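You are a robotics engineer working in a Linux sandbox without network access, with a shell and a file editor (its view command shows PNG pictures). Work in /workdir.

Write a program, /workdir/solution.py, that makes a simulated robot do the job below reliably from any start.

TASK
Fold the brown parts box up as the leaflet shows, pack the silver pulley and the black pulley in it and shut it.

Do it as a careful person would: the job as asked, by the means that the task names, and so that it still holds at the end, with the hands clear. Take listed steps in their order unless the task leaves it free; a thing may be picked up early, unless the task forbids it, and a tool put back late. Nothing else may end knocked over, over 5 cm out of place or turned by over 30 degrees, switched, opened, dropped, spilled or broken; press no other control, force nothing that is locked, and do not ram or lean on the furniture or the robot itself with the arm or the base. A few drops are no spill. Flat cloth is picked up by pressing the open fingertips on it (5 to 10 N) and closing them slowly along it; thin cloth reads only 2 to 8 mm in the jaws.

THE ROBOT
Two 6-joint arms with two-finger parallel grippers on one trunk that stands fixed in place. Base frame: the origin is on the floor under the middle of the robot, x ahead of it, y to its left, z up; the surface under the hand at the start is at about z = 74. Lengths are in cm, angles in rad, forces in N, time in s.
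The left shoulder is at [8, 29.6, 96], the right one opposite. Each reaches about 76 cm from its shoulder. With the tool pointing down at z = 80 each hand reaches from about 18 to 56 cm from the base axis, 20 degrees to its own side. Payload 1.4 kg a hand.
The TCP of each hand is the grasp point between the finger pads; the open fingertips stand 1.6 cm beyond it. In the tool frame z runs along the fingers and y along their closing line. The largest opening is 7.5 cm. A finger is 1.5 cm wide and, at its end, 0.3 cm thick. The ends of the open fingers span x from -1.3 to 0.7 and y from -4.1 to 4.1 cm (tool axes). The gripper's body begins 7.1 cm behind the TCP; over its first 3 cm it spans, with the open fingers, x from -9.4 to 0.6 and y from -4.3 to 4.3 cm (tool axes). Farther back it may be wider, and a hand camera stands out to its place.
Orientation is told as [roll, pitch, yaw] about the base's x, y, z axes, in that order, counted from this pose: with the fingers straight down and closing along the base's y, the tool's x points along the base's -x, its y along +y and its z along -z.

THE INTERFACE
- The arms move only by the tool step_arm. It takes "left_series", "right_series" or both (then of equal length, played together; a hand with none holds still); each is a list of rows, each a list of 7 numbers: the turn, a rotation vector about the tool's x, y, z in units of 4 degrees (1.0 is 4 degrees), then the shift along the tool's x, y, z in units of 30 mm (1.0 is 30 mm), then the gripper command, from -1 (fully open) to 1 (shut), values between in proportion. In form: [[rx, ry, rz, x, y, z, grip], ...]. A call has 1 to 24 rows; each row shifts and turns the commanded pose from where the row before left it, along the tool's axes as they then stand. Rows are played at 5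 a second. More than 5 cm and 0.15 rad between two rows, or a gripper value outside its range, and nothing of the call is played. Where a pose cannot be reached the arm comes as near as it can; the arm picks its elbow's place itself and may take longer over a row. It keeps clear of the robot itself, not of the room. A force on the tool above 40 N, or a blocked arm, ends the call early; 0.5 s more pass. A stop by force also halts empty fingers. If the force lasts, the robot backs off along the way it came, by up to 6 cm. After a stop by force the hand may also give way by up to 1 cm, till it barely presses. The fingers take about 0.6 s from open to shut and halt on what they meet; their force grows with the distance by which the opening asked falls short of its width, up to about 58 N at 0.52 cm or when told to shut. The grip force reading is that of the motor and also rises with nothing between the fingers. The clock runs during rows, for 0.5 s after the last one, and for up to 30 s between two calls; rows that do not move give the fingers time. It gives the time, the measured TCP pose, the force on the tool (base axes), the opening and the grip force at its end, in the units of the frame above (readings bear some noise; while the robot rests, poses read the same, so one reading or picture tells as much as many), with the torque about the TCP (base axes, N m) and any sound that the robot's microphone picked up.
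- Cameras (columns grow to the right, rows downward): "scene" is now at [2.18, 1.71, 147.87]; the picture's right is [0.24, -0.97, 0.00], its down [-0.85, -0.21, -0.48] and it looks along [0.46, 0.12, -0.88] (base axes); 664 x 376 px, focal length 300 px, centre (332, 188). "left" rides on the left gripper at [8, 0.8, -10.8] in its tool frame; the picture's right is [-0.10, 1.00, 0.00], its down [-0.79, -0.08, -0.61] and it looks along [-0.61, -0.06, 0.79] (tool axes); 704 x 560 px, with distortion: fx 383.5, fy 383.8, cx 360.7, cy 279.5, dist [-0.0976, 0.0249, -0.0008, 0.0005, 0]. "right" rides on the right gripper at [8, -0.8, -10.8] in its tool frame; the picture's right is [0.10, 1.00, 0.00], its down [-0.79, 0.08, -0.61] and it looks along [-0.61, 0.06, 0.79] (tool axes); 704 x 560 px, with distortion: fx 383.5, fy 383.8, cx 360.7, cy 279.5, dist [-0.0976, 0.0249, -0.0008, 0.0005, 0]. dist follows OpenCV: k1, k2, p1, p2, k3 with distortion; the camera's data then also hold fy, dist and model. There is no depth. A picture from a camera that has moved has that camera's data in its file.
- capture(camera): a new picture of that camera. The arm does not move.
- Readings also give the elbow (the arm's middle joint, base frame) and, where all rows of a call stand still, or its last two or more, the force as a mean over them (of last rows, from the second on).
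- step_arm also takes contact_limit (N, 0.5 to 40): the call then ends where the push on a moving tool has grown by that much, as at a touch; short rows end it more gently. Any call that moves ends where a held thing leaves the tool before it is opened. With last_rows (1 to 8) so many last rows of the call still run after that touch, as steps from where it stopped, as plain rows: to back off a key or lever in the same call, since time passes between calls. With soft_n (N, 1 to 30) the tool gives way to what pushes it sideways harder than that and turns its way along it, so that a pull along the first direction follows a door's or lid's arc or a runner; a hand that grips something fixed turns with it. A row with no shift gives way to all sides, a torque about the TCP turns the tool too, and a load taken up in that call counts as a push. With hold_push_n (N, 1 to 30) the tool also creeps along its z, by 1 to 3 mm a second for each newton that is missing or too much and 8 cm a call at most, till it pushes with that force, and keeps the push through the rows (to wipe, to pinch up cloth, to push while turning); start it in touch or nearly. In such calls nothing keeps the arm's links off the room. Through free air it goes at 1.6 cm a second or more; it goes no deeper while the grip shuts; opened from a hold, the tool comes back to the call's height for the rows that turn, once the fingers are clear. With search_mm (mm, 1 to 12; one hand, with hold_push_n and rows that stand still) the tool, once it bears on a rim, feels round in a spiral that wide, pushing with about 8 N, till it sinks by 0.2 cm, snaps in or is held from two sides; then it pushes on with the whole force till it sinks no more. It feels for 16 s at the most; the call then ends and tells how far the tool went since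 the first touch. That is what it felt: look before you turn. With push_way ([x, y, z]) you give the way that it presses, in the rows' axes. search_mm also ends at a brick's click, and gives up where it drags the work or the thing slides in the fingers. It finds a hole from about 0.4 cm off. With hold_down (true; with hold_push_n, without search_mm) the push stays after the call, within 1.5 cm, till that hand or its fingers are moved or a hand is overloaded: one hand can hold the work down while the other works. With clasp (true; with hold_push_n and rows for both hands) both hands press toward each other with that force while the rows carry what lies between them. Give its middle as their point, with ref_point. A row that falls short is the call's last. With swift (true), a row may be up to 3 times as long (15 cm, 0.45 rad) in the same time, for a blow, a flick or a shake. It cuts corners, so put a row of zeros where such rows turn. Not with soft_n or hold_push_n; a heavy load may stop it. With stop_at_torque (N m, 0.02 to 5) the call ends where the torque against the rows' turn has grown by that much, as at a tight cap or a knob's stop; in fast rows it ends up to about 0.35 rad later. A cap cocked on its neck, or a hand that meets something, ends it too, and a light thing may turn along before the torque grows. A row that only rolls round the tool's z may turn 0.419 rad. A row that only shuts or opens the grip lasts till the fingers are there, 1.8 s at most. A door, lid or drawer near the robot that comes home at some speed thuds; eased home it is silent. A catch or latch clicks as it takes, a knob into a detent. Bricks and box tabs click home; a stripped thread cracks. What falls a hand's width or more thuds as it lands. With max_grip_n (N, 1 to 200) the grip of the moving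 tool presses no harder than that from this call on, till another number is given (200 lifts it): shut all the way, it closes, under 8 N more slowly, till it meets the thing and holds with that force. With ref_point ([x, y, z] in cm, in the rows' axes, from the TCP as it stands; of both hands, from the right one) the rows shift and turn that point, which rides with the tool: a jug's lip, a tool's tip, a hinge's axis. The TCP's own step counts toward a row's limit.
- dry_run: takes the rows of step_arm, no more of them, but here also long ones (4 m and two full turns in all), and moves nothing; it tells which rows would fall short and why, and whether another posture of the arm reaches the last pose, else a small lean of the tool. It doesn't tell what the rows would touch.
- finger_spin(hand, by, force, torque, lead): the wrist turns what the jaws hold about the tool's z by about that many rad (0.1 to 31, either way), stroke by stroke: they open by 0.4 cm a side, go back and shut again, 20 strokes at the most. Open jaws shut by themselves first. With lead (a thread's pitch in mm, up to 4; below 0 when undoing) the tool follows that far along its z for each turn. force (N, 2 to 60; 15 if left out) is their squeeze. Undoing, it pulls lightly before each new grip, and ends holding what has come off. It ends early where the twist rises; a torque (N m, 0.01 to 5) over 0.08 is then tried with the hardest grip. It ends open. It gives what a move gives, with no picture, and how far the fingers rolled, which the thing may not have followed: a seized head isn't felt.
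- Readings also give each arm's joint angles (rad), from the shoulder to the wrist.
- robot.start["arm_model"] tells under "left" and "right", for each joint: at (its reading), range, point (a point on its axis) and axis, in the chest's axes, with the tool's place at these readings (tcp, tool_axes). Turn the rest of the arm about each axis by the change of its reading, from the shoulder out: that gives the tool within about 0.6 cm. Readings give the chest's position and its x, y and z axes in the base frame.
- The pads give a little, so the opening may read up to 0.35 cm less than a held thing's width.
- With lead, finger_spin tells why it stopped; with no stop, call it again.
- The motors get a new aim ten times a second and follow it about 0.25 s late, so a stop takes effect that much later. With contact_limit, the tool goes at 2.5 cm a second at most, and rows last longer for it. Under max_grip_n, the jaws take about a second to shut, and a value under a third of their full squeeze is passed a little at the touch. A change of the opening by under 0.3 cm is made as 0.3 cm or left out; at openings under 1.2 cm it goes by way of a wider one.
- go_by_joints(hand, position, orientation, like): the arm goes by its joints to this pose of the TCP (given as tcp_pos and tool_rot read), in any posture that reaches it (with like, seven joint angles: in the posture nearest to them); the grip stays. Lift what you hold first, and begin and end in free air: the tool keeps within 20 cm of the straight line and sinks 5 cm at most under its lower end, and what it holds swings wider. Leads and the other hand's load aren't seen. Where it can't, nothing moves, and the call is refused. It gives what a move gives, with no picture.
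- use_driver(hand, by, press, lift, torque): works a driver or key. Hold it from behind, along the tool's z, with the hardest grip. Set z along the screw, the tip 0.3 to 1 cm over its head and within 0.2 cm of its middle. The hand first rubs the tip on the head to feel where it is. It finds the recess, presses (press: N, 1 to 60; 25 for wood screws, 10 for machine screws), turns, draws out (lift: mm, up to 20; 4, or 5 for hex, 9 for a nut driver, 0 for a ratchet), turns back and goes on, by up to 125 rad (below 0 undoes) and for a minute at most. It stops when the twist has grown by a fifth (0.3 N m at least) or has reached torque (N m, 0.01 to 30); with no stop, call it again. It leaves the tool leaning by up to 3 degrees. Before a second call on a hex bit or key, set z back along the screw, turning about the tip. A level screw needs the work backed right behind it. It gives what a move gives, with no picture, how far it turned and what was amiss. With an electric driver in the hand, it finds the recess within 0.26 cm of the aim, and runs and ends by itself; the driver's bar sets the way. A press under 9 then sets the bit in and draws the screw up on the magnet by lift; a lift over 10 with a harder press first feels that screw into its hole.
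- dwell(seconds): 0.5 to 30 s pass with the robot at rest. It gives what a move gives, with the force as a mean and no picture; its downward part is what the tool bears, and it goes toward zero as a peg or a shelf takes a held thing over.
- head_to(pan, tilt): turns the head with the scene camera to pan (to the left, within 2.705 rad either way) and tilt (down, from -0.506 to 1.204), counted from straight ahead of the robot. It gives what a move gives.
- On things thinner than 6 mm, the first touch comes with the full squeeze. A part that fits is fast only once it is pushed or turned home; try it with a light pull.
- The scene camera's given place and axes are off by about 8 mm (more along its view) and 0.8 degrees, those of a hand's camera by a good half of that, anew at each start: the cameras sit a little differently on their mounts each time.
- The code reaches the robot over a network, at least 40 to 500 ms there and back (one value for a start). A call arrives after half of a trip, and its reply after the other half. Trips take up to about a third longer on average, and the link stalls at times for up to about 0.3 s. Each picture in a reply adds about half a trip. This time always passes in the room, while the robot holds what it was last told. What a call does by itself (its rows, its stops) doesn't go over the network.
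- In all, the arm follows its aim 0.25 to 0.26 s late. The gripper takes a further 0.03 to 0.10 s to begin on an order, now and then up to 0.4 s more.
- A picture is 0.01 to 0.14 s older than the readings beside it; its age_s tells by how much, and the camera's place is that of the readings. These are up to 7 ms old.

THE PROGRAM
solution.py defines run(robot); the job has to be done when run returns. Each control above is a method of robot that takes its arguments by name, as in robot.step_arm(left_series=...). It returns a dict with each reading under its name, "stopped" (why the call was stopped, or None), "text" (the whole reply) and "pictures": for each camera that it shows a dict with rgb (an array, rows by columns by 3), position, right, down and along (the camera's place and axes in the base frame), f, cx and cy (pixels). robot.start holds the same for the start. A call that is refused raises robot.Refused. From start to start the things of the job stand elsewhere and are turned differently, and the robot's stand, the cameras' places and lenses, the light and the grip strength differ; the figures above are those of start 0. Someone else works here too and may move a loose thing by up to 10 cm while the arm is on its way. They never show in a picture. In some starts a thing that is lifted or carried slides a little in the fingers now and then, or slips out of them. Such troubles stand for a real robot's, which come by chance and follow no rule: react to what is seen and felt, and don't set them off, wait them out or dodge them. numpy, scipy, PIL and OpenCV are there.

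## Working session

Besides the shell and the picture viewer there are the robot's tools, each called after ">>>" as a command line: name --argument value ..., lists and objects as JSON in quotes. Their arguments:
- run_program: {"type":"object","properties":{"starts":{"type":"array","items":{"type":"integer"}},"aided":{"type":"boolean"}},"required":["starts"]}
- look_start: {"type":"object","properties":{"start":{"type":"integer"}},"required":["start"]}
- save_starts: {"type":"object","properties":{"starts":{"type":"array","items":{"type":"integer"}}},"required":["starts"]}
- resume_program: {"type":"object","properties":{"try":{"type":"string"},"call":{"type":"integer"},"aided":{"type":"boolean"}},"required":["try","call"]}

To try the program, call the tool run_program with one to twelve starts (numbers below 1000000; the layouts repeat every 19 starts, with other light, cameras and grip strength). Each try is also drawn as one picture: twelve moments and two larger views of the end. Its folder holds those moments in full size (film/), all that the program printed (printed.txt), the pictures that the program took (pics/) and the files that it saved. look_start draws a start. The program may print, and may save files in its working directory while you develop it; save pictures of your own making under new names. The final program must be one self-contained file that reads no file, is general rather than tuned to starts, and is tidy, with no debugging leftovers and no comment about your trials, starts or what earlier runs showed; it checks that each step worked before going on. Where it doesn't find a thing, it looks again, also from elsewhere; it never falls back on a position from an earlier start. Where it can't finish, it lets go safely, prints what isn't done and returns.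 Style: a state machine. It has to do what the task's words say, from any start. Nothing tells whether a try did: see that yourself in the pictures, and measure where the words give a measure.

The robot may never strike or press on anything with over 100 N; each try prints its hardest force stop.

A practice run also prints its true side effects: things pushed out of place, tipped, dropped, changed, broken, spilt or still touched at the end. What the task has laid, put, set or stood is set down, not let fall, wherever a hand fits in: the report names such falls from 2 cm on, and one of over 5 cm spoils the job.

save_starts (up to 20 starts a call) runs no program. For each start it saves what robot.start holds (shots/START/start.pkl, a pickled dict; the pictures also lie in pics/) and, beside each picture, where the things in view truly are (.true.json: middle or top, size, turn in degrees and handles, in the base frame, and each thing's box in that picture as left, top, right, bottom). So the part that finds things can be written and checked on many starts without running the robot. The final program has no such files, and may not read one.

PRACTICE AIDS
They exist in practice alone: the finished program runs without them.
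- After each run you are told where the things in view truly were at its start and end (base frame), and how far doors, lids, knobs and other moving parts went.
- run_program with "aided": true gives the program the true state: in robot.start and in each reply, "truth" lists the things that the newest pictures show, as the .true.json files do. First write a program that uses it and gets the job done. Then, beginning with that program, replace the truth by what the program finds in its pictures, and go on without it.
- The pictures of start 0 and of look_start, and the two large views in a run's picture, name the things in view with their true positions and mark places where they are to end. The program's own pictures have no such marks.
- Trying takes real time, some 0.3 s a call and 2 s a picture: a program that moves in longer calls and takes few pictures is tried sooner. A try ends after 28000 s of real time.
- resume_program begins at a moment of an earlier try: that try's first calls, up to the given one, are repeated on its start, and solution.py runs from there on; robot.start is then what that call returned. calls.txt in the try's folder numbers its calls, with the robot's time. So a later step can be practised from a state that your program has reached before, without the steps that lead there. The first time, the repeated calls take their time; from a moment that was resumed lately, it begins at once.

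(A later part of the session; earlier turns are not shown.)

```bash
cd /workdir; cat s/f_base.py s/k_states.py; cat s/x_dev.py
```

```text
class Job:
    def __init__(self, robot):
        self.rig = Rig(robot)
        self.arms = self.rig.arms
        self.box, self.angles = None, dict(FLAT)
        self.scene, self.home, self.load, self.seats = None, None, None, []

    def angle(self, name):
        return self.angles[name] + (self.angles['wall top'] if name == 'inner wall' else 0)

    def obstacles(self):
        """Points along the raised edges of the box and round the pulleys in it."""
        return np.concatenate([Shape(self.angles).rims()] + [seat + ring(PULLEY_RADIUS, z) for seat in self.seats for z in (1, PULLEY_HEIGHT)])

    # ---- looking

    def view(self, camera):
        picture = self.rig.call('capture', camera=camera)['pictures'][camera]
        if camera in SIGN:
            return View(picture, self.arms[camera].camera(), self.box)
        axes = Rotation.from_matrix(np.array([picture['right'], picture['down'], picture['along']]).T).as_matrix()
        return View(picture, self.scene or Frame(axes, vec(*picture['position'])), self.box)

    def sense(self, hand=None, changed=()):
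        """Update the box from the scene camera and a hand's camera; changed: (crease, least angle, greatest angle)."""
        self.box = self.box.flat()
        views = [self.view(camera) for camera in ([hand] if hand else []) + ['scene']]
        unsure = [name for name, _, _ in changed]
        found = self.locate(views[-1], [self.box, search_box(views[-1], self.angles, 13, 36)], unsure).flat()
        if hand:
            self.locate(views[0], [self.box] + [found] * (apart(found, self.box) > 0.6), unsure)
        angles = self.angles
        for name, low, high in changed:
            angles = scan_angle(views, angles, name, low, high)
        doubt = {name: 4 if abs(angle) > 2 or name in unsure else 0.5 for name, angle in angles.items()}
        self.angles = fit_box(views, angles, doubt, (6, 3, 2))
        self.box = views[0].box if hand and apart(views[0].box, found) < 1.8 else views[-1].box.flat()
        return views

    def locate(self, view, guesses, unsure):
        """Fit the box in a view from each of some guesses, and keep the best fit; the first guess is preferred."""
        fits = []
        for i, view.box in enumerate(guesses):
            fit_box([view], self.angles, FIXED, (24, 12, 6, 3), unsure)
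            fits.append((view.fit(self.angles, unsure) - 0.03 * i, view.box))
        view.box = max(fits, key=lambda fit: fit[0])[1]
        return view.box

    # ---- planning

    def rate(self, options, avoid=()):
        """options: (hand, ways, penalty); avoid: points to keep clear of. Returns the room that each leaves and the spheres of its arm."""
        tips, axes, widths = (np.array([[way[k] for way in ways] for _, ways, _ in options], float) for k in range(3))
        room, spheres = np.zeros(len(options)), np.zeros((*widths.shape, len(RADII), 3))
        for hand in SIGN:
            mine = np.array([option[0] == hand for option in options])
            if mine.any():
                margins, spheres[mine] = self.rig.room(hand, self.box.out(tips[mine]), self.box.R @ axes[mine])
                room[mine] = margins.min(1)
        for i in np.nonzero((room > 0) & (len(avoid) > 0))[0]:
            room[i] = min(room[i], 0.08 + gap_to_hand(avoid, tips[i], axes[i], widths[i])[tips[i, :, 2] > 0].min() / 5)
        return room, spheres

    @staticmethod
    def worth(room, penalty): return np.where(room > LEAST_ROOM, np.minimum(room, 0.22) - 2 * np.maximum(0, COMFORT - room) - penalty, -np.inf)

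    def best(self, options, avoid=()):
        worth = self.worth(self.rate(options, avoid)[0], [option[2] for option in options])
        return worth.max(), int(np.argmax(worth))

    def best_pair(self, first, second, avoid=(), second_avoid=()):
        """The best two options, one for each hand, that keep clear of each other."""
        (room, spheres), (room2, spheres2) = self.rate(first, avoid), self.rate(second, second_avoid)
        hands2, penalty2 = np.array([option[0] for option in second]), np.array([option[2] for option in second])
        best = (-np.inf, None)
        for i in np.argsort(-self.worth(room, [option[2] for option in first]))[:150]:
            least, penalty = np.minimum(room[i], room2), first[i][2] + penalty2
            rivals = np.nonzero((hands2 != first[i][0]) & (self.worth(least, penalty) > best[0] + 0.003))[0]
            if len(rivals):
                worth = self.worth(np.minimum(least[rivals], rooms_between(spheres[i], spheres2[rivals])), penalty[rivals])
                best = max(best, (worth.max(), (i, rivals[np.argmax(worth)])), key=lambda b: b[0])
        return best

    def choose(self, plan, what, good=0.1):
        """The choice that a plan makes. Where it would be cramped, the box is first slid to a place that suits it."""
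        (worth, choice), here = plan(), self.box
        if worth < good:
            best, place = worth + 0.04, None
            for self.box in self.places(here):
                merit = plan()[0] - 0.003 * apart(self.box, here)
                if merit > best:
                    best, place = merit, self.box
                if best > good + 0.03:
                    break
            self.box = here
            self.note('relocate', what, float(worth), place and (place.p[:2], place.yaw), float(best))
            if place:
                self.slide_to(place)
                worth, choice = plan()
        if worth == -np.inf:
            raise Setback(f'the hands do not reach {what}')
        self.note('worth', what, float(worth))
        return choice

    def places(self, here):
        """Places within reach of both hands where the box fits, the nearest to home first."""
        places = [self.home]
        for y, yaw in product((2, 8, 14), (-16, -8, 0, 8, 16) if self.lid_is_flat() else (here.yaw,)):
            places += [place for x in np.arange(44, 31, -0.5) for place in [Frame.on_table(x, y, yaw)] if self.fits(place)][::6]
        return sorted(filter(self.fits, places), key=lambda place: apart(place, self.home))

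    def lid_is_flat(self): return self.angles['back wall'] + self.angles['lid'] < 10

    def fits(self, box):
        """Whether the box would lie on the mat there, clear of the other things."""
        points = box.out(Shape(self.angles).points()[::6] * [1, 1, 0])
        return self.rig.bench.on_mat(points).min() > -0.5 and self.rig.bench.gap(points).min() > 1.2

    def pick(self, options, what, avoid=(), good=0.1): return self.choose(lambda: self.best(options, avoid), what, good)

    @staticmethod
    def holds(spots):
        """Options for holding the box down with open fingers on one of the spots."""
        return [(hand, [Way(vec(*spot, CARD + tip_drop(R, OPEN)) + off, R, OPEN) for off in (-8 * R[:, 2], NONE, -3 * Z, -4 * R[:, 2])], 0.001 * abs(pitch))
                for yaw in range(0, 360, 30) for pitch in (-28, -14, 0, 12, 24) for R in [tool(yaw, pitch)] for spot in spots for hand in SIGN]

    def pick_with_holder(self, options, spots, what, avoid=(), good=0.05):
        """The best option together with a pose in which the other hand holds the box down."""
        holds, rims = self.holds(spots), Shape(self.angles).rims()
        i, j = self.choose(lambda: self.best_pair(options, holds, avoid, rims), what, good)
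        return i, (holds[j][0], holds[j][1][1])

    # ---- basic moves

    def move(self, hand, ways, **options): self.rig.move({hand: ways}, self.box, **options)

    def steer(self, hand, ways, axes=(1, 1, 1), tries=1, most=1.6, **options):
        """Move, and trim the next moves by what the fingertips have missed along these axes of the box."""
        arm = self.arms[hand]
        for _ in range(tries):
            self.move(hand, ways, **options)
            miss = (arm.goal[0] - arm.actual()[0]) @ self.box.R * axes
            trim = arm.trim + self.box.R @ miss * 0.8
            arm.trim, ways = trim / max(1, np.linalg.norm(trim) / most), [ways[-1]._replace(rows=2)]
            if np.linalg.norm(miss) < 0.15:
                break

    def approach(self, hand, way, height=10):
        self.box = self.box.flat()
        self.rig.travel(hand, way.tip, way.R, way.width, self.box, height)

    def touch_off(self, hand, way, level=0.0):
        """Feel for the surface under a way, and correct the height of the box by it."""
        tip = vec(*way.tip[:2], level + tip_drop(way.R, way.width))
        self.steer(hand, [way._replace(tip=tip + Z * 1.2, rows=5)], max_grip_n=200)
        self.move(hand, [way._replace(tip=tip, push=-Z * 6, rows=rows) for rows in (5, 2)])
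        self.box = Frame(self.box.R, self.box.p + Z * np.clip(self.box.into(self.arms[hand].actual()[0])[2] - tip[2], -1, 1))
        self.note('touch', self.box.into(self.arms[hand].actual()[0])[2] - tip[2], self.box.p[2] - TABLE)
        self.move(hand, [way._replace(tip=tip + Z * 0.5, rows=3)])

    def hold_down(self, hand, way, press):
        tip, R = way.tip, way.R
        self.approach(hand, Way(tip - R[:, 2] * 8, R, way.width))
        self.steer(hand, [Way(tip - R[:, 2] * 5, R)])
        self.move(hand, [Way(tip - R[:, 2], R), Way(tip, R, rows=3), Way(tip, R, push=-Z * press, rows=3)], max_grip_n=200)

    def let_go(self, hand):
        tip, R = self.arms[hand].goal
        self.rig.move({hand: [Way(tip, R, rows=3), Way(tip - R[:, 2], R, rows=2), Way(tip - R[:, 2] * 8, R)]})

    def slide_to(self, goal):
        for _ in range(5):
            if not self.lid_is_flat():
                goal = Frame(self.box.R, goal.p)
            before = apart(self.box, goal)
            if before < 1.2:
                break
            self.drag(goal)
            if abs(apart(self.box, goal) - before) < 0.3:
                break

    def drag(self, goal):
        """Slide the box over the mat with fingertips pressed on it: with one hand, or with both to turn it."""
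        press, rims, self.box = 11, self.obstacles(), self.box.flat()
        lid = ((0, 20), (4, 17), (-4, 17)) if self.lid_is_flat() else ()
        for share, both in ((1, True), (0.6, True), (1, False), (0.35, True), (0.7, False), (0.45, False), (0.25, False)):
            spin, shift = share * (goal.yaw - self.box.yaw), share * self.box.into(goal.p) * [1, 1, 0]
            if both and (abs(spin) < 3 or not lid):
                continue
            spin = spin if both else np.clip(spin, *np.linalg.norm(shift) * vec(-2, 2))

            def options(spots):
                return [(hand, [Way(t * shift + about(Z, t * spin) @ vec(*spot, CARD + tip_drop(R, OPEN) + dz), about(Z, t * spin) @ R, OPEN)
                                for t, dz in ((0, 0), (0, 7), (0.5, -1), (1.1, -1), (1, 7))], 0.001 * abs(pitch))
                        for yaw in range(0, 360, 30) for pitch in (-25, -12, 0, 15) for R in [tool(yaw, pitch)] for spot in spots for hand in SIGN]

            def clear(options): return [option for option, room in zip(options, self.rate([(h, keys[:2], 0) for h, keys, _ in options], rims)[0]) if room > 0.1]
            lists = [clear(options(spots)) for spots in ([((0, 0), (0, -3), (3, -2), (-3, -2)), lid] if both else [((0, 0), (0, 3), (0, -4.5), (3, 0), (-3, 0)) + lid])]
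            worth, choice = -np.inf, None
            if all(lists):
                worth, choice = self.best_pair(*lists) if both else self.best(*lists)
            if worth > 0.06:
                break
        if worth == -np.inf:
            raise Setback('the hands do not reach the box')
        plans = {options[i][0]: options[i][1] for options, i in zip(lists, np.atleast_1d(choice))}
        self.note('drag', share, both, float(worth), {h: k[0].tip for h, k in plans.items()})
        self.rig.rest()
        for hand, keys in plans.items():
            self.hold_down(hand, keys[0], press)
        ends = {hand: keys[-1].tip - Z * 7 for hand, keys in plans.items()}
        pulls = {hand: (ends[hand] - keys[0].tip) / max(2, np.linalg.norm(ends[hand] - keys[0].tip)) * 0.45 * press - Z * press for hand, keys in plans.items()}
        steps = np.linspace(0, 1, 3 + int(max(np.linalg.norm(ends[hand] - keys[0].tip) for hand, keys in plans.items()) + abs(spin) / 4))
        self.rig.move({hand: [Way(t * shift + about(Z, t * spin) @ keys[0].tip, about(Z, t * spin) @ keys[0].R, push=pulls[hand], rows=1 if t else 4) for t in steps]
                       for hand, keys in plans.items()}, self.box)
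        self.rig.move({hand: [Way(ends[hand], keys[-1].R, push=-Z * press / 2, rows=3)] for hand, keys in plans.items()}, self.box)
        for hand in plans:
            self.let_go(hand)
            self.rig.park(hand)
        self.box = Frame(self.box.R @ about(Z, 0.85 * spin), self.box.out(0.9 * shift))
        self.sense()

    # ---- the states

    def learn_hands(self):
        self.calibrate_scene()
        for hand in SIGN:
            self.calibrate(hand, 9)

    def centre(self):
        self.home = self.best_place(8)
        self.note('home', self.home.p, self.home.yaw, self.rig.bench.leaflet.p, self.rig.bench.leaflet.yaw)
        self.slide_to(self.home)
        self.calibrate_scene()
        for hand in SIGN:
            self.calibrate(hand, 4)

    def raise_sides(self):
        for name in ('right side', 'left side'):
            self.crease(name, 85, 155)

    def fold_ears(self):
        for name in EARS:
            self.repeat(lambda: self.fold_ear(name), lambda: self.angles[name] > 76, f'the {name} does not stay in')
            self.mark(name)

    def bend_hem(self):
        self.crease('inner wall', 38, 118)
        self.repeat(self.crease_top, lambda: self.angle('inner wall') > 70, 'the wall top does not stay bent')

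    def close_front(self):
        self.crease('front wall', 27, 62)
        self.repeat(self.lock, lambda: self.angles['front wall'] > 82, 'the front wall does not lock')

    def fold_lid_panels(self):
        self.crease('flap', 48, 105)
        for name in ('left wing', 'right wing'):
            self.crease(name, 84, 165)
            self.bend(name, 165)

    def stand_back_wall(self):
        if self.lid_is_flat():
            self.home = self.best_place(3)
            self.slide_to(self.home)
        self.repeat(self.raise_back, lambda: self.swing() > 18, 'the back wall does not stay up')

    def shut(self):
        self.repeat(self.close_lid, lambda: self.swing() > 168, 'the lid does not stay shut')

    def repeat(self, step, done, trouble):
        for _ in range(3):
            if not done():
                step()
        if not done():
            raise Setback(trouble)

    def withdraw(self):
        """Set down what is held, and draw both hands back from whatever they touch."""
        with suppress(Setback):
            if self.load:
                self.check_load()
                tip, R = self.arms[self.load].actual()
                self.set_down(Way(self.box.into(vec(*tip[:2], TABLE + grip_offset(R)[2])), self.box.R.T @ R))
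        self.load = None
        for hand in sorted(SIGN, key=lambda hand: self.arms[hand].width == OPEN):
            if self.arms[hand].actual()[0][2] < TABLE + 22:
                with suppress(Setback):
                    self.rig.retreat(hand)
        self.rig.rest()

    def run(self, state='survey'):
        setbacks = 0
        while state and setbacks <= PATIENCE:
            step, touches, after = STATES[state]
            try:
                if setbacks:
                    self.withdraw()
                    if self.rig.bench:
                        self.sense(None, touches)
                step(self)
                state, setbacks = after, 0
                self.mark(f'> {state}')
            except Setback as setback:
                print(f'{state}: {setback}')
                setbacks += 1
                self.mark('setback')
        with suppress(Setback):
            self.withdraw()
        print('not done: ' + ', '.join(list(STATES)[list(STATES).index(state):]) if state else 'the pulleys are packed and the box is shut')


SIDES = [(name, 0, 100) for name in ('left side', 'right side')]
HEM = [('inner wall', 0, 100), ('wall top', 0, 100)]
LID = [('back wall', 0, 95), ('lid', -10, 95)]
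# name: what is done, the creases that it may change (with their range), the next state
STATES = {
    'survey': (Job.survey, [], 'learn the hands'),
    'learn the hands': (Job.learn_hands, [], 'clear the pulleys away'),
    'clear the pulleys away': (Job.clear_away, [], 'centre the blank'),
    'centre the blank': (Job.centre, [], 'raise the sides'),
    'raise the sides': (Job.raise_sides, SIDES, 'fold the ears'),
    'fold the ears': (Job.fold_ears, SIDES + [(name, -50, 115) for name in EARS], 'bend the hem'),
    'bend the hem': (Job.bend_hem, HEM, 'close the front'),
    'close the front': (Job.close_front, [('front wall', 0, 100)] + HEM, 'fold the flap and wings'),
    'fold the flap and wings': (Job.fold_lid_panels, [(name, 0, 115) for name in ('flap', 'left wing', 'right wing')], 'raise the back wall'),
    'raise the back wall': (Job.stand_back_wall, LID, 'pack the pulleys'),
    'pack the pulleys': (Job.pack, [], 'shut the lid'),
    'shut the lid': (Job.shut, LID, None),
}
import pickle, glob, copy
np.set_printoptions(precision=2,suppress=True,linewidth=200)
SHORT={'left side':'LS','right side':'RS','left front ear':'LFE','right front ear':'RFE','left back ear':'LBE','right back ear':'RBE','front wall':'FW','wall top':'WT','inner wall':'IW','back wall':'BW','lid':'LID','left wing':'LW','right wing':'RW','flap':'FL'}
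QUIET=[]
_print=print
def print(*a,**k):
    if OFFLINE: _print(*a,**k)
    else:
        with open('log.txt','a') as f: _print(*a,file=f,**k)
OFFLINE='OFFLINE' in globals()
STD=('clock','left_','right_','chest','head pan','left joints','right joints','stops so far')
def notes(r): return ' | '.join(l for l in r['text'].split('\n') if not l.startswith(STD))
def true_state(r):
    A={}; box=None; P={}
    for t in r.get('truth') or []:
        n=t['name']; m=n[16:].replace('lid ','') if n[16:]!='lid' else 'lid'
        if n=='brown parts box': box=(*t['centre'],t['yaw'],t['tilt'])
        elif m in SHORT: A[m]=t['now']
        elif 'pulley' in n: P[n.split()[0]]=t['centre']
    return box,A,P
def true_frame(r):
    T={t['name']:t for t in r['truth']}; a=[];b=[]
    for n,k,v in (('','centre',(0,0)),(' left side','pivot',(-9.15,0)),(' right side','pivot',(9.15,0)),(' front wall','pivot',(0,-8.16)),(' back wall','pivot',(0,8.16))):
        n='brown parts box'+n
        if n in T: a.append(complex(*v)); b.append(complex(*T[n][k][:2]))
    if len(a)<2: return None
    a=np.array(a);b=np.array(b); z=np.sum((b-b.mean())*np.conj(a-a.mean())); z/=abs(z); c=b.mean()-z*a.mean()
    return Frame.on_table(c.real,c.imag,math.degrees(np.angle(z)))
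def true_text(r):
    box,A,P=true_state(r)
    return ' '.join(f'{SHORT[k]}={A[k]:.0f}' for k in SHORT if k in A and abs(A[k])>1.5 and SHORT[k] not in QUIET)+' B'+str(box).replace(' ','')
class DevJob(Job):
    verbose=False; snap=False
    def __init__(s,robot,run=None,k=0):
        super().__init__(robot); s.k=k; s.r=robot.start; s.states={}; call=s.rig.call
        def logged(name,**kw):
            try: r=call(name,**kw)
            finally: s.k+=1
            s.r={**s.r,**r}
            if name!='capture' and notes(r) and name!='go_by_joints': print('   NOTE',s.k,notes(r)[:250])
            if s.verbose and name=="step_arm": s.show(*[h for h in SIGN if h+"_series" in kw and s.box.into(s.arms[h].goal[0])[2]<5.9 and not (s.arms[h].width==OPEN and s.verbose==2)])
            if s.snap and name=="step_arm":
                for h in SIGN:
                    if h+"_series" in kw and s.box.into(s.arms[h].goal[0])[2]<2.5:
                        k=s.k; cv2.imwrite(f'snap_{k:04d}.png',logged('capture',camera=h)['pictures'][h]['rgb'][...,::-1])
            return r
        s.rig.call=logged
        if run: s.restore(run,k)
    def show(s,*hands):
        for h in hands:
            a=s.arms[h]; tip,R=a.actual()
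            print(' ',s.k,h[0],'to',s.box.into(a.goal[0]),'err',(tip-a.goal[0])@s.box.R,(np.degrees(rotvec(R@a.goal[1].T))@s.box.R).round(1),'w%.1f/%.1f g%.1f'%(a.opening,a.width,a.squeeze),'F',(np.array(s.r[h+'_ft_force'])@s.box.R).round(0),true_text(s.r).replace(',74.2','').replace(',74.1',''))
    def mark(s,label=''):
        s.states[s.k]=copy.deepcopy(plain(({h:dict(a.__dict__) for h,a in s.arms.items()},{k:v for k,v in s.__dict__.items() if k not in('rig','arms','r','states','k','verbose','raw','tA','tB')},s.rig.bench)))
        pickle.dump(s.states,open('states2.pkl','wb')); print('MARK',s.k,label,'t=%.0f'%s.r['clock'],true_text(s.r))
    def restore(s,run,k):
        A,D,s.rig.bench=unplain(pickle.load(open(glob.glob(f'/workdir/runs/{run}*/states2.pkl')[0],'rb')))[k]; s.__dict__.update(D)
        if s.home is not None and not isinstance(s.home,Frame): s.home=Frame.on_table(*s.home)
        for h in A: s.arms[h].__dict__.update({'trim':NONE,**A[h]})
    def note(s,*a): print(s.k,*[round(float(v),2) if isinstance(v,float) else v for v in a],true_text(s.r) if a[0]=='held' else '')
    trust=False
    def view(s,camera):
        v=super().view(camera); s.raw.append(dict(cam=camera,pic=dict(s.r['pictures'][camera]),eye=v.camera)); s.tA.update(true_state(s.r)[1]); s.tB=true_frame(s.r) or s.tB
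        return v
    raw=[]; tA={}; tB=None
    def sense(s,hand=None,changed=()):
        s.raw=[]; s.tA={}; before=(s.box,dict(s.angles))
        try: views=super().sense(hand,changed)
        finally: pickle.dump(plain(dict(raw=s.raw,before=before,changed=changed,box=s.tB,angles=s.tA)),open(f'sense_{s.k:03d}.pkl','wb'))
        bad={k:(s.angles[k],v) for k,v in s.tA.items() if abs(s.angles[k]-v)>3.5 and k not in('wall top','inner wall')}
        if 'wall top' in s.tA and 'inner wall' in s.tA and abs(s.angle('inner wall')-s.tA['wall top']-s.tA['inner wall'])>4: bad.update({k:(s.angles[k],s.tA[k]) for k in('wall top','inner wall')})
        sh=Shape(s.angles); ag=[v.agreement(sh)[0] for v in views]
        bad={k:v for k,v in bad.items() if abs(v[0]-v[1])>(5 if k in [c[0] for c in changed] else 12)}
        if bad or changed or s.verbose or ag[0].mean()<0.25: print('  see',s.k,hand,(s.tB.into(s.box.p) if s.tB else None),' '.join('%d/%.2f'%(len(a),a.mean()) for a in ag if len(a)),*[f'{SHORT[n]}={s.angles[n]:.0f}' for n,_,_ in changed],*[f'BAD {SHORT[k]} {a:.0f} true {b:.0f}' for k,(a,b) in bad.items()])
        if s.trust:
            if 'wall top' in s.tA and 'inner wall' in s.tA and abs(s.angles['wall top']-s.tA['wall top'])>7: s.angles.update({k:s.tA[k] for k in('wall top','inner wall')}); bad.pop('wall top',0); bad.pop('inner wall',0)
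            for k,(a,b) in bad.items():
                if abs(a-b)>7: s.angles[k]=b
        return views
    def drag(s,goal):
        super().drag(goal); s.mark('dragged')
    def truth(s):
        s.rig.call('capture',camera='scene'); s.box=true_frame(s.r) or s.box; s.angles.update(true_state(s.r)[1])
    def calibrate(s,hand,height):
        super().calibrate(hand,height); s.note('  true box',s.tB and s.tB.into(s.box.p),s.tB and s.box.yaw-s.tB.yaw)
    def set_scene(s):
        s.scene=None; s.truth(); v=s.view('scene'); v.play=vec(.015,.015,.06,1.5,1.5,1); fit_box([v],s.angles,dict.fromkeys(s.angles,0.01),(24,12,6,3,2))
        s.scene=Frame(s.box.R@v.box.R.T@v.camera.R,s.box.out(v.box.into(v.camera.p)))
def plain(o):
    if isinstance(o,Bench): return ('@nt','mkbench',[plain(o.__dict__)])
    if isinstance(o,tuple) and hasattr(o,'_fields'): return ('@nt',type(o).__name__,[plain(v) for v in o])
    if isinstance(o,dict): return {k:plain(v) for k,v in o.items()}
    if isinstance(o,(list,tuple)): return type(o)(plain(v) for v in o)
    return o
def unplain(o):
    if isinstance(o,tuple) and len(o)==3 and isinstance(o[0],str) and o[0]=='@nt': return globals()[o[1]](*[unplain(v) for v in o[2]])
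    if isinstance(o,dict): return {k:unplain(v) for k,v in o.items()}
    if isinstance(o,(list,tuple)): return type(o)(unplain(v) for v in o)
    return o
def mkbench(d):
    b=Bench.__new__(Bench); b.__dict__.update(d); return b
```

```bash
cd /workdir; cat s/c_rig.py s/b_box.py
```

```text
# ---------------------------------------------------------------- moving the arms

OPEN = 7.5
MOST_GIVE = 0.18        # a joint is never asked to stand farther than this beyond its place, in rad
# tip: the middle between the fingertips; push: their force in N; at: where that acts, from the tip
Way = namedtuple('Way', 'tip R width push rows at', defaults=(None, NONE, 1, NONE))


class Setback(Exception):
    """A step did not go as planned."""


class Arm:
    """One arm: what it was told, what it reads and how its readings differ from the truth."""

    def __init__(self, hand, reply):
        self.hand = hand
        along, right = unit([-8, -0.8 * SIGN[hand], 10.43]), unit([-0.1 * SIGN[hand], 1, 0])
        self.mount = Frame(np.stack([right, np.cross(along, right), along], 1), vec(8, 0.8 * SIGN[hand], -10.8))
        self.eye, self.apexes = self.mount, []
        self.offset, self.shift = np.zeros(6), np.zeros(3)
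        self.read(reply)
        self.width = self.opening
        self.stand_still()

    def read(self, reply):
        R = Rotation.from_euler('xyz', reply[self.hand + '_tool_rot']).as_matrix() @ DOWN
        self.reading = vec(*reply[self.hand + '_tcp_pos']), R
        self.q, _, self.spheres = inverse(self.hand, *self.reading)
        self.opening, self.squeeze = reply[self.hand + '_width'], reply[self.hand + '_gripper_force']

    def stand_still(self):
        self.aim, self.goal, self.push, self.trim, self.in_step = self.reading, self.actual(), NONE, NONE, False

    def actual(self, q=None):
        """Fingertips and tool axes at these joint readings."""
        tcp, R, _ = forward(self.hand, (self.q if q is None else q) + self.offset)
        return tcp + R @ TIP + self.shift, R

    def posture(self, tip, R):
        """Joint readings, margin and spheres of the arm with its fingertips there."""
        q, margin, spheres = inverse(self.hand, tip - self.shift - R @ TIP, R)
        q = q - self.offset
        return q, np.minimum(margin, np.minimum(q - LOWEST, HIGHEST - q).min(-1)), spheres

    def command(self, tip, R, push, at):
        """The pose to ask for, so that the soft joints exert the push."""
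        q = self.posture(tip + self.trim, R)[0]
        give = forward(self.hand, q)[2].T @ np.r_[push, np.cross(at, push)] / 100 / STIFFNESS
        return forward(self.hand, np.clip(q + give / max(1, np.abs(give).max() / MOST_GIVE), LOWEST + 0.02, HIGHEST - 0.02))[:2]

    def camera(self):
        tip, R = self.actual()
        return Frame(R @ self.eye.R, tip + R @ (self.eye.p - TIP))

    def forget(self, everything):
        if everything:
            self.offset, self.shift, self.eye = np.zeros(6), NONE, self.mount
            self.stand_still()

    def find_fingertips(self, view):
        """Note where the middle between the open fingertips lies in the camera's own frame."""
        half, camera = self.opening / 2 + 0.1, view.camera
        seen = [finger_apex(view.rgb, view.project(camera.out(self.mount.into(APEX + Y * side * half)))) for side in (-1, 1)]
        if all(pixel is not None for pixel in seen):
            rays = view.rays(seen) @ camera.R
            depths = np.linalg.lstsq(self.mount.R @ rays.T * [-1, 1], 2 * half * Y, rcond=None)[0]
            self.apexes.append(depths @ rays / 2)

    def calibrate(self, sightings):
        """Fit the errors of the joints and of the camera's mount to (joint readings, true frame of the camera)."""
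        apex = np.median(self.apexes or [self.mount.into(APEX)], 0)

        def misfit(v):
            parts = [v / vec(0.05, 0.015, 0.015, 0.04, 0.04, 0.03, 3, 3, 3, 0.008, 0.008, 0.008)]
            for q, camera in sightings:
                tcp, R, _ = forward(self.hand, q + v[:6])
                parts += [(camera.out(apex) - tcp - R @ APEX - v[6:9]) / 0.08, rotvec(camera.R @ (R @ turn(v[9:]) @ self.mount.R).T) / 0.003]
            return np.concatenate(parts)
        fit, goal = least_squares(misfit, np.zeros(12), loss='soft_l1', f_scale=2), self.posture(*self.goal)[0]
        self.offset, self.shift, R = fit.x[:6], fit.x[6:9], turn(fit.x[9:]) @ self.mount.R
        self.eye, self.goal = Frame(R, APEX - R @ apex), self.actual(goal)
        return np.median(np.linalg.norm(fit.fun[12:].reshape(-1, 6), axis=1))


class Rig:
    """Both arms, moved by fingertip poses."""

    def __init__(self, robot):
        self.robot = robot
        self.arms = {hand: Arm(hand, robot.start) for hand in SIGN}
        self.bench, self.clicks = None, 0

    def call(self, name, **arguments):
        try:
            reply = getattr(self.robot, name)(**arguments)
        except self.robot.Refused as refusal:
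            raise Setback(f'{name} was refused: {refusal}')
        self.clicks += reply['text'].count('click')
        for arm in self.arms.values():
            if arm.hand + '_tcp_pos' in reply:
                arm.read(reply)
        return reply

    def wait(self, seconds): self.call('dwell', seconds=seconds)

    def room(self, hand, tip, R):
        """How comfortably an arm takes a pose (below 0: not at all), and its spheres."""
        _, margin, spheres = self.arms[hand].posture(tip, R)
        # A pose under the table stands for a hand that presses on it.
        held_up = spheres + self.arms[hand].shift + Z * np.maximum(TABLE - tip[..., None, 2:], 0)
        gap = np.minimum(gap_to_body(spheres), (held_up[..., 2] - RADII - TABLE + 1)[..., BULK].min(-1))
        if self.bench:
            gap = np.minimum(gap, (self.bench.gap(held_up) - RADII).min(-1))
        return np.minimum(margin, gap / 10), spheres

    def move(self, ways, frame=BASE, pace=3.0, **options):
        """Take the fingertips of one or both hands through their ways, given in that frame."""
        tracks = {}
        for hand, path in ways.items():
            arm, tracks[hand] = self.arms[hand], []
            for way in path:
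                (tip0, R0), tip, R, push = arm.goal, frame.out(way.tip), frame.R @ way.R, frame.R @ way.push
                spin, width = rotvec(R0.T @ R), arm.width if way.width is None else way.width
                n = math.ceil(max(np.linalg.norm(tip - tip0) / pace, np.linalg.norm(spin) / (0.04 * pace),
                                  np.linalg.norm(push - arm.push) / 3, way.rows) - 1e-6)
                for t in np.arange(1, n + 1) / n:
                    pose = arm.command(tip0 + t * (tip - tip0), R0 @ turn(t * spin), arm.push + t * (push - arm.push), frame.R @ way.at)
                    tracks[hand].append((*pose, arm.width + t * (width - arm.width)))
                arm.goal, arm.push, arm.width = (tip, R), push, width
        self.play(tracks, **options)

    def play(self, tracks, **options):
        """Send lists of commanded poses and openings as rows."""
        count = max(map(len, tracks.values()))
        queue = [{hand: track[min(i, len(track) - 1)] for hand, track in tracks.items()} for i in range(count)]
        while queue:
            series, sources = {hand: [] for hand in queue[0]}, []
            for i, targets in enumerate(queue):
                while len(sources) < 24 and (not sources or sources[-1] != (i, True)):
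                    sources.append((i, all([self.add_row(series[hand], self.arms[hand], *targets[hand]) for hand in series])))
            reply = self.call('step_arm', **{hand + '_series': rows for hand, rows in series.items()}, **options)
            if 'left the tool' in reply['text']:
                # A panel has sprung from between the fingers, which makes both arms forget what they were told.
                row = int(reply['text'].split('stopped in row ')[1].split()[0]) if 'stopped in row ' in reply['text'] else len(sources)
                targets, *queue = queue[sources[row - 1][0]:]
                for hand, arm in self.arms.items():
                    if hand in targets or arm.push.any():
                        self.tell(hand, *targets.get(hand, arm.aim)[:2])
                    else:
                        arm.stand_still()
            elif reply['stopped'] or 'short by' in reply['text'] or 'out of reach' in reply['text']:
                for arm in self.arms.values():
                    arm.stand_still()
                raise Setback(f'the move was cut short ({reply["stopped"] or "out of reach"})')
            else:
                queue = queue[sources[-1][0] + sources[-1][1]:]

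    @staticmethod
    def add_row(rows, arm, tcp, R, width):
        """Append the longest row toward a pose and tell whether it gets there."""
        shift, spin = arm.aim[1].T @ (tcp - arm.aim[0]), rotvec(arm.aim[1].T @ R)
        share = 1 / max(1, np.linalg.norm(shift) / 4.5, np.linalg.norm(spin) / 0.14)
        grip = np.clip(1 - 2 * width / OPEN, -1, 1)
        rows.append([float(v) for v in (*spin * share / math.radians(4), *shift * share / 3, grip)])
        arm.aim = arm.aim[0] + arm.aim[1] @ shift * share, arm.aim[1] @ turn(spin * share)
        return share == 1

    def tell(self, hand, tcp, R):
        """Give an arm its pose outright, so that the pose which the next rows count from is known."""
        self.call('go_by_joints', hand=hand, position=tcp.tolist(), orientation=Rotation.from_matrix(R @ DOWN).as_euler('xyz').tolist())
        self.arms[hand].aim, self.arms[hand].in_step = (tcp, R), True

    def get_in_step(self, hand):
        arm = self.arms[hand]
        q = np.clip(arm.q - vec(0, 0.06, 0, 0, 0, 0), LOWEST + 0.08, HIGHEST - 0.08)
        self.tell(hand, *forward(hand, q)[:2])
        arm.goal, arm.push = arm.actual(q), NONE

    def route(self, hand, start, end, height):
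        """Joint readings from one posture to another, arched up to that height over the table."""
        arm = self.arms[hand]
        (tip0, _), (tip1, _) = arm.actual(start), arm.actual(end)
        length = np.linalg.norm(tip1 - tip0) + 10 * np.abs(end - start)[3:].max()
        n, route = max(2, math.ceil(max(length / 2.6, np.abs(end - start).max() / 0.09))), []
        for t in np.arange(1, n + 1) / n:
            q = start + t * (end - start)
            tip = arm.actual(q)[0]
            least = min(max(TABLE + height, min(tip0[2], tip1[2])), tip0[2] + 1.5 * t * length, tip1[2] + 1.5 * (1 - t) * length)
            q[1] -= max(0, least - tip[2]) / np.linalg.norm((tip - shoulder(hand))[:2])
            route.append(np.clip(q, LOWEST + 0.02, HIGHEST - 0.02))
        return route

    def resting(self, hand): return vec(-0.45, -0.1, 1.75, 1.25, math.pi / 2, 0)

    def travel(self, hand, tip, R, width=None, frame=BASE, height=10):
        """Go through free air to a pose, by way of the resting posture where the direct way is tight."""
        self.travel_to_posture(hand, self.arms[hand].posture(frame.out(tip), frame.R @ R)[0], width, height)

    def travel_to_posture(self, hand, end, width=None, height=10):
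        arm, other = self.arms[hand], self.arms[OTHER[hand]]
        if not arm.in_step:
            self.get_in_step(hand)
        start, rest = arm.posture(*arm.goal)[0], self.resting(hand)
        beside = inverse(other.hand, *other.aim)[2]

        def ease(route):
            room, spheres = self.room(hand, *map(np.array, zip(*map(arm.actual, route))))
            return min(room.min(), rooms_between(spheres, beside[None])[0], 0.1) - 0.0002 * len(route)

        def backed_off(q):
            tip, R = arm.actual(q)
            return [arm.posture(tip + offset, R)[0] for offset in (vec(0, 10 * SIGN[hand], 2), vec(-6, 8 * SIGN[hand], 2), vec(7, 8 * SIGN[hand], 2), 6 * Z)]
        route = self.route(hand, start, end, height)
        if ease(route) < 0.08:
            tucked = [np.r_[q[0], rest[1:4], q[4:]] for q in (start, end)]
            vias = [[q] for q in backed_off(start) + backed_off(end)] + [tucked, [tucked[0], rest, tucked[1]]]
            route = max([route] + [sum((self.route(hand, a, b, height) for a, b in zip([start] + via, via + [end])), []) for via in vias], key=ease)
        arm.width = arm.width if width is None else width
        arm.goal, arm.push, arm.trim = arm.actual(end), NONE, NONE
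        self.play({hand: [(*forward(hand, q)[:2], arm.width) for q in route]})

    def park(self, hand, height=10):
        arm = self.arms[hand]
        if np.abs(arm.q - self.resting(hand)).max() > 0.1:
            self.travel_to_posture(hand, self.resting(hand), max(arm.width, 1.5), height)

    def retreat(self, hand):
        """Draw a hand back from what it touches, by the way that leaves the most room."""
        arm, other = self.arms[hand], self.arms[OTHER[hand]]
        tip, R = arm.actual()

        def ease(back):
            room, spheres = self.room(hand, tip + np.outer((0.3, 0.6, 1), back), np.array([R] * 3))
            return min(room.min(), rooms_between(spheres, other.spheres[None])[0], 0.06) + 0.002 * (back[2] - back @ R[:, 2]) - 0.002 * np.linalg.norm(back)
        back = max([7 * unit(way + 0.6 * aside) for way in (Z, -R[:, 2]) for aside in (NONE, X, -X, Y, -Y)], key=ease)
        arm.trim, width = NONE, min(OPEN, arm.opening + 1.5 * (arm.opening > 0.2))
        self.move({hand: [Way(tip, R, width, rows=5), Way(tip + back, R, rows=6)]}, max_grip_n=200)

    def rest(self):
        """Park both arms, the outer one first."""
        for hand in sorted(SIGN, key=lambda hand: -SIGN[hand] * self.arms[hand].reading[0][1]):
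            self.park(hand)
# ---------------------------------------------------------------- the box

CARD = 0.3
def _mirror(poly): return [(-x, y) for x, y in poly][::-1]
def _sym(half): return half + _mirror(half)
_side = [(9.15, -7.82), (13.07, -7.82), (13.07, 7.82), (9.15, 7.82)]
_fear = [(9.45, -12.87), (11.88, -12.87), (12.87, -10.85), (12.87, -7.82), (9.45, -7.82)]
_bear = [(9.45, 7.82), (12.87, 7.82), (12.87, 10.5), (11.88, 12.48), (9.45, 12.48)]
_wing = [(8.68, 12.65), (9.3, 12.8), (9.92, 13.24), (10.62, 13.99), (11.24, 14.98), (11.82, 16.1), (11.82, 25.57), (8.68, 26.8)]
# name: parent, point on the crease, crease axis, outline (anticlockwise, on the flat blank)
PANELS = {
    'floor': (None, None, None, _sym([(9.15, -8.16), (9.15, 8.16)])),
    'left side': ('floor', (-9.15, 0), (0, 1), _mirror(_side)),
    'right side': ('floor', (9.15, 0), (0, -1), _side),
    'left front ear': ('left side', (0, -7.82), (-1, 0), _mirror(_fear)),
    'right front ear': ('right side', (0, -7.82), (-1, 0), _fear),
    'left back ear': ('left side', (0, 7.82), (1, 0), _mirror(_bear)),
    'right back ear': ('right side', (0, 7.82), (1, 0), _bear),
    'front wall': ('floor', (0, -8.16), (-1, 0), _sym([(9.3, -12.07), (9.3, -9.2), (9.15, -8.16)])),
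    'wall top': ('front wall', (0, -12.07), (-1, 0), _sym([(8.9, -12.73), (8.9, -12.07)])),
    'inner wall': ('wall top', (0, -12.73), (-1, 0), _sym([(3.25, -16.47), (3.4, -16.77), (6.7, -16.77), (6.85, -16.47), (8.6, -16.47), (8.89, -12.73)])),
    'back wall': ('floor', (0, 8.16), (1, 0), _sym([(9.15, 8.16), (9.15, 12.05)])),
    'lid': ('back wall', (0, 12.05), (1, 0), _sym([(8.68, 12.05), (8.68, 27.34)])),
    'left wing': ('lid', (-8.68, 0), (0, 1), _mirror(_wing)),
    'right wing': ('lid', (8.68, 0), (0, -1), _wing),
    'flap': ('lid', (0, 27.34), (1, 0), _sym([(8.28, 27.34), (7.07, 30.5)])),
}
SLOT = [(3.22, -7.3), (6.87, -7.3), (6.87, -7.73), (3.22, -7.73)]
NAMES = list(PANELS)

PARENT = [NAMES.index(PANELS[name][0]) if name != 'floor' else 0 for name in NAMES]
HINGE = np.array([(0, 0, 0)] + [(*PANELS[name][1], 0) for name in NAMES[1:]], float)
AXIS = np.array([(0, 0, 0)] + [(*PANELS[name][2], 0) for name in NAMES[1:]], float)
CARRIES = np.eye(len(NAMES), dtype=bool)        # [i, j]: crease i moves panel j
for _i in range(1, len(NAMES)):
    CARRIES[:, _i] |= CARRIES[:, PARENT[_i]]


def half_planes(outline):
    hull = cv2.convexHull(np.array(outline, 'f4'))[:, 0].astype(float)
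    normals = [unit([b[1] - a[1], a[0] - b[0]]) for a, b in zip(hull, np.roll(hull, -1, 0))]
    return np.resize([[*n, -n @ a] for n, a in zip(normals, hull)], (8, 3))


BOUNDS = np.array([half_planes(PANELS[name][3]) for name in NAMES])


def outline_points(gap=0.4):
    """Points round each panel: place, way out, panel, and their crease (0 on a cut edge, -1 at a slot)."""
    rows = []
    for i, outline in [(i, PANELS[name][3]) for i, name in enumerate(NAMES)] + [(0, SLOT), (0, _mirror(SLOT))]:
        for a, b in zip(np.array(outline), np.roll(outline, -1, 0)):
            n, count = unit([b[1] - a[1], a[0] - b[0]]), int(np.linalg.norm(b - a) / gap)
            for p in a + np.outer((np.arange(count) + 0.5) / max(count, 1), b - a):
                beside = [j for j in np.nonzero((BOUNDS @ [*(p + 0.03 * n), 1]).max(1) < 0)[0] if j != i]
                rows.append([*p, 0, *n, 0, i, -1 if len(outline) == 4 and abs(p[1] + 7.5) < 0.3 and i == 0 and abs(p[0]) < 7 else max(i, beside[0]) if beside else 0])
    rows = np.array(rows)
    return rows[:, :3], rows[:, 3:6], rows[:, 6].astype(int), rows[:, 7].astype(int)


RIM, RIM_OUT, RIM_PANEL, RIM_CREASE = outline_points()


class Shape:
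    """The box in its own frame, with its creases at given angles."""

    def __init__(self, angles):
        self.angles = np.array([0] + [angles[name] for name in NAMES[1:]], float)
        self.R, self.p = Rotation.from_rotvec(AXIS * np.radians(self.angles)[:, None]).as_matrix(), np.zeros((len(NAMES), 3))
        self.p[0] = Z * CARD / 2
        for i, parent in list(enumerate(PARENT))[1:]:
            self.p[i] = self.p[parent] + self.R[parent] @ (HINGE[i] - self.R[i] @ HINGE[i])
            self.R[i] = self.R[parent] @ self.R[i]

    def frame(self, name): return Frame(self.R[NAMES.index(name)], self.p[NAMES.index(name)])

    def points(self): return np.einsum('nij,nj->ni', self.R[RIM_PANEL], RIM) + self.p[RIM_PANEL]

    def rims(self, without=()):
        """Points round the panels that stand off the mat, but for those that the named creases carry."""
        points = self.points()
        return points[(points[:, 2] > 0.8) & ~CARRIES[[NAMES.index(name) for name in without]].any(0)[RIM_PANEL]][::2]

    def hits(self, eye, rays):
        """How far along each ray the plane of each panel is met within its outline."""
        start, way = np.einsum('ikj,ik->ij', self.R, eye - self.p)[:, None], rays @ self.R
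        far = -start[..., 2] / (way[..., 2] + 1e-12)
        met = (start + far[..., None] * way) * [1, 1, 0] + Z
        return np.where((far > 0) & ((met @ BOUNDS.transpose(0, 2, 1)).max(-1) < 0), far, np.inf)
```

```bash
cd /workdir; grep BITE runs/161*/log.txt; ls runs/160*/ runs/159*/ | head -40; grep -n "STIFFNESS\|^TIP\|^APEX\|def tip_drop" -A1 s/a_kin.py; cut -c1-170 runs/160*/log.txt | head -40
```

```text
BITE {'grip': 10}
BITE right side left L3.9 w4.32 g12 -> w0.00 g46 angle 0.1
BITE left side the move was cut short (stopped in row 18 (left hand): the force on the tool passed its limit at 40 N (the readings are from after the stop); the commanded pose is now the measured one)
BITE inner wall left L3.7 w4.05 g13 -> w3.88 g10 angle 39.2
BITE flap left L3.2 w3.67 g12 -> w0.00 g32 angle 0.1
BITE right wing left L3.1 w3.33 g14 -> w0.00 g24 angle 0.1
BITE left wing left L3.1 w2.99 g8 -> w0.00 g30 angle 0.2
runs/159_start29/:
calls.txt
film
film.png
log.txt
pics
printed.txt
sense_162.pkl
sense_175.pkl
snap_0163.png
snap_0165.png
snap_0167.png
snap_0169.png
snap_0171.png
solution.py

runs/160_start29/:
calls.txt
film
film.png
log.txt
pics
printed.txt
sense_162.pkl
sense_173.pkl
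sense_176.pkl
sense_190.pkl
solution.py
64:STIFFNESS = vec(80, 80, 80, 10, 10, 10)         # N m per rad
65-UPPER_ARM, FOREARM, ELBOW_BEND, WRIST = 26.4, math.hypot(24.5, 6), math.atan2(6, 24.5), 7.4
--
67:TIP = vec(-0.27, 0, 1.82)                       # end of the fingers in the tool frame
68:APEX = vec(0.52, 0, 1.5)                        # the corner of a fingertip that the hand camera sees
69-# Spheres (x, y, z, radius; tool frame) round a hand, and the radii along the forearm and wrist.
--
138:def tip_drop(R, width):
139-    """How far the lowest corner of the fingertips lies under their middle."""
159 worth the right side 0.22 
159 pinch right side left [9.15 4.   0.3 ] 0.0 
  166 l to [10.6   4.    0.13] err [-0.07 -0.15 -0.33] [-0.5 -0.  -0.6] w4.2/0.0 g21.6 F [ 2. -1. 27.]  B(36.5,6.3,-8.0,0)
  167 l to [10.6   4.    0.13] err [-0.07 -0.15 -0.33] [-0.5 -0.  -0.6] w4.1/0.0 g21.3 F [ 2. -1. 26.]  B(36.5,6.3,-8.0,0)
  168 l to [10.21  4.    0.3 ] err [ 0.29 -0.16 -0.36] [-0.5 -0.1 -0.6] w4.1/0.0 g20.1 F [ 3. -2. 26.] RS=5 B(36.5,6.3,-8.0,0)
  169 l to [10.2   4.    0.44] err [ 0.23 -0.05 -0.25] [ 0.2 -1.1 -0.3] w2.8/0.0 g0.0 F [-1. -1. 26.]  B(36.5,6.2,-8.0,0)
  170 l to [10.19  4.    0.59] err [-0.96 -0.02 -0.51] [0.7 1.4 0.1] w0.0/0.0 g0.7 F [-7. -1. 27.]  B(36.6,6.2,-8.0,0)
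  see 173 left [ 0.76  2.27 -0.13] 230/0.93 350/0.62 RS=1
173 worth the right side 0.22 
173 pinch right side left [9.15 4.   0.3 ] 0.0 
  180 l to [10.6   4.    0.13] err [ 0.06 -0.16 -0.32] [-0.4 -0.1 -0.4] w4.2/0.0 g11.3 F [ 0. -0. 26.]  B(36.5,6.2,-8.0,0)
  181 l to [10.6   4.    0.13] err [ 0.06 -0.16 -0.32] [-0.4 -0.1 -0.4] w4.2/0.0 g11.3 F [ 1. -0. 25.]  B(36.5,6.2,-8.0,0)
  182 l to [10.24  4.    0.3 ] err [ 0.28 -0.2  -0.38] [-1.  -0.1 -0.6] w4.2/0.0 g10.5 F [ 4. -1. 25.] RS=5 B(36.5,6.2,-8.0,0)
  183 l to [10.23  4.    0.45] err [ 0.39 -0.21 -0.32] [-0.5 -0.6 -0.5] w4.2/0.0 g9.1 F [ 1. -0. 25.] RS=10 B(36.5,6.2,-8.0,0)
  184 l to [10.22  4.    0.59] err [ 0.38  0.01 -0.35] [-0.5 -0.4 -0.3] w4.1/0.0 g9.1 F [ 2. -2. 24.] RS=13 B(36.5,6.2,-8.0,0)
  185 l to [10.19  4.    0.73] err [ 0.36 -0.03 -0.36] [-0.4 -0.2 -0.3] w4.1/0.0 g15.2 F [ 1. -2. 26.] RS=17 B(36.5,6.2,-8.0,0)
  186 l to [10.16  4.    0.88] err [-0.02  0.02 -0.54] [-0.4 -0.1 -0.3] w2.5/0.0 g0.1 F [-2. -1. 25.] RS=2 B(36.7,6.1,-7.0,0)
  187 l to [10.11  4.    1.01] err [-0.78 -0.03 -0.98] [ 0.1  2.  -0.1] w0.0/0.0 g9.3 F [-4.  0. 25.] RS=2 B(37.1,6.1,-7.0,0)
  see 190 left [ 0.69  2.33 -0.17] 232/0.93 346/0.64 RS=2
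```

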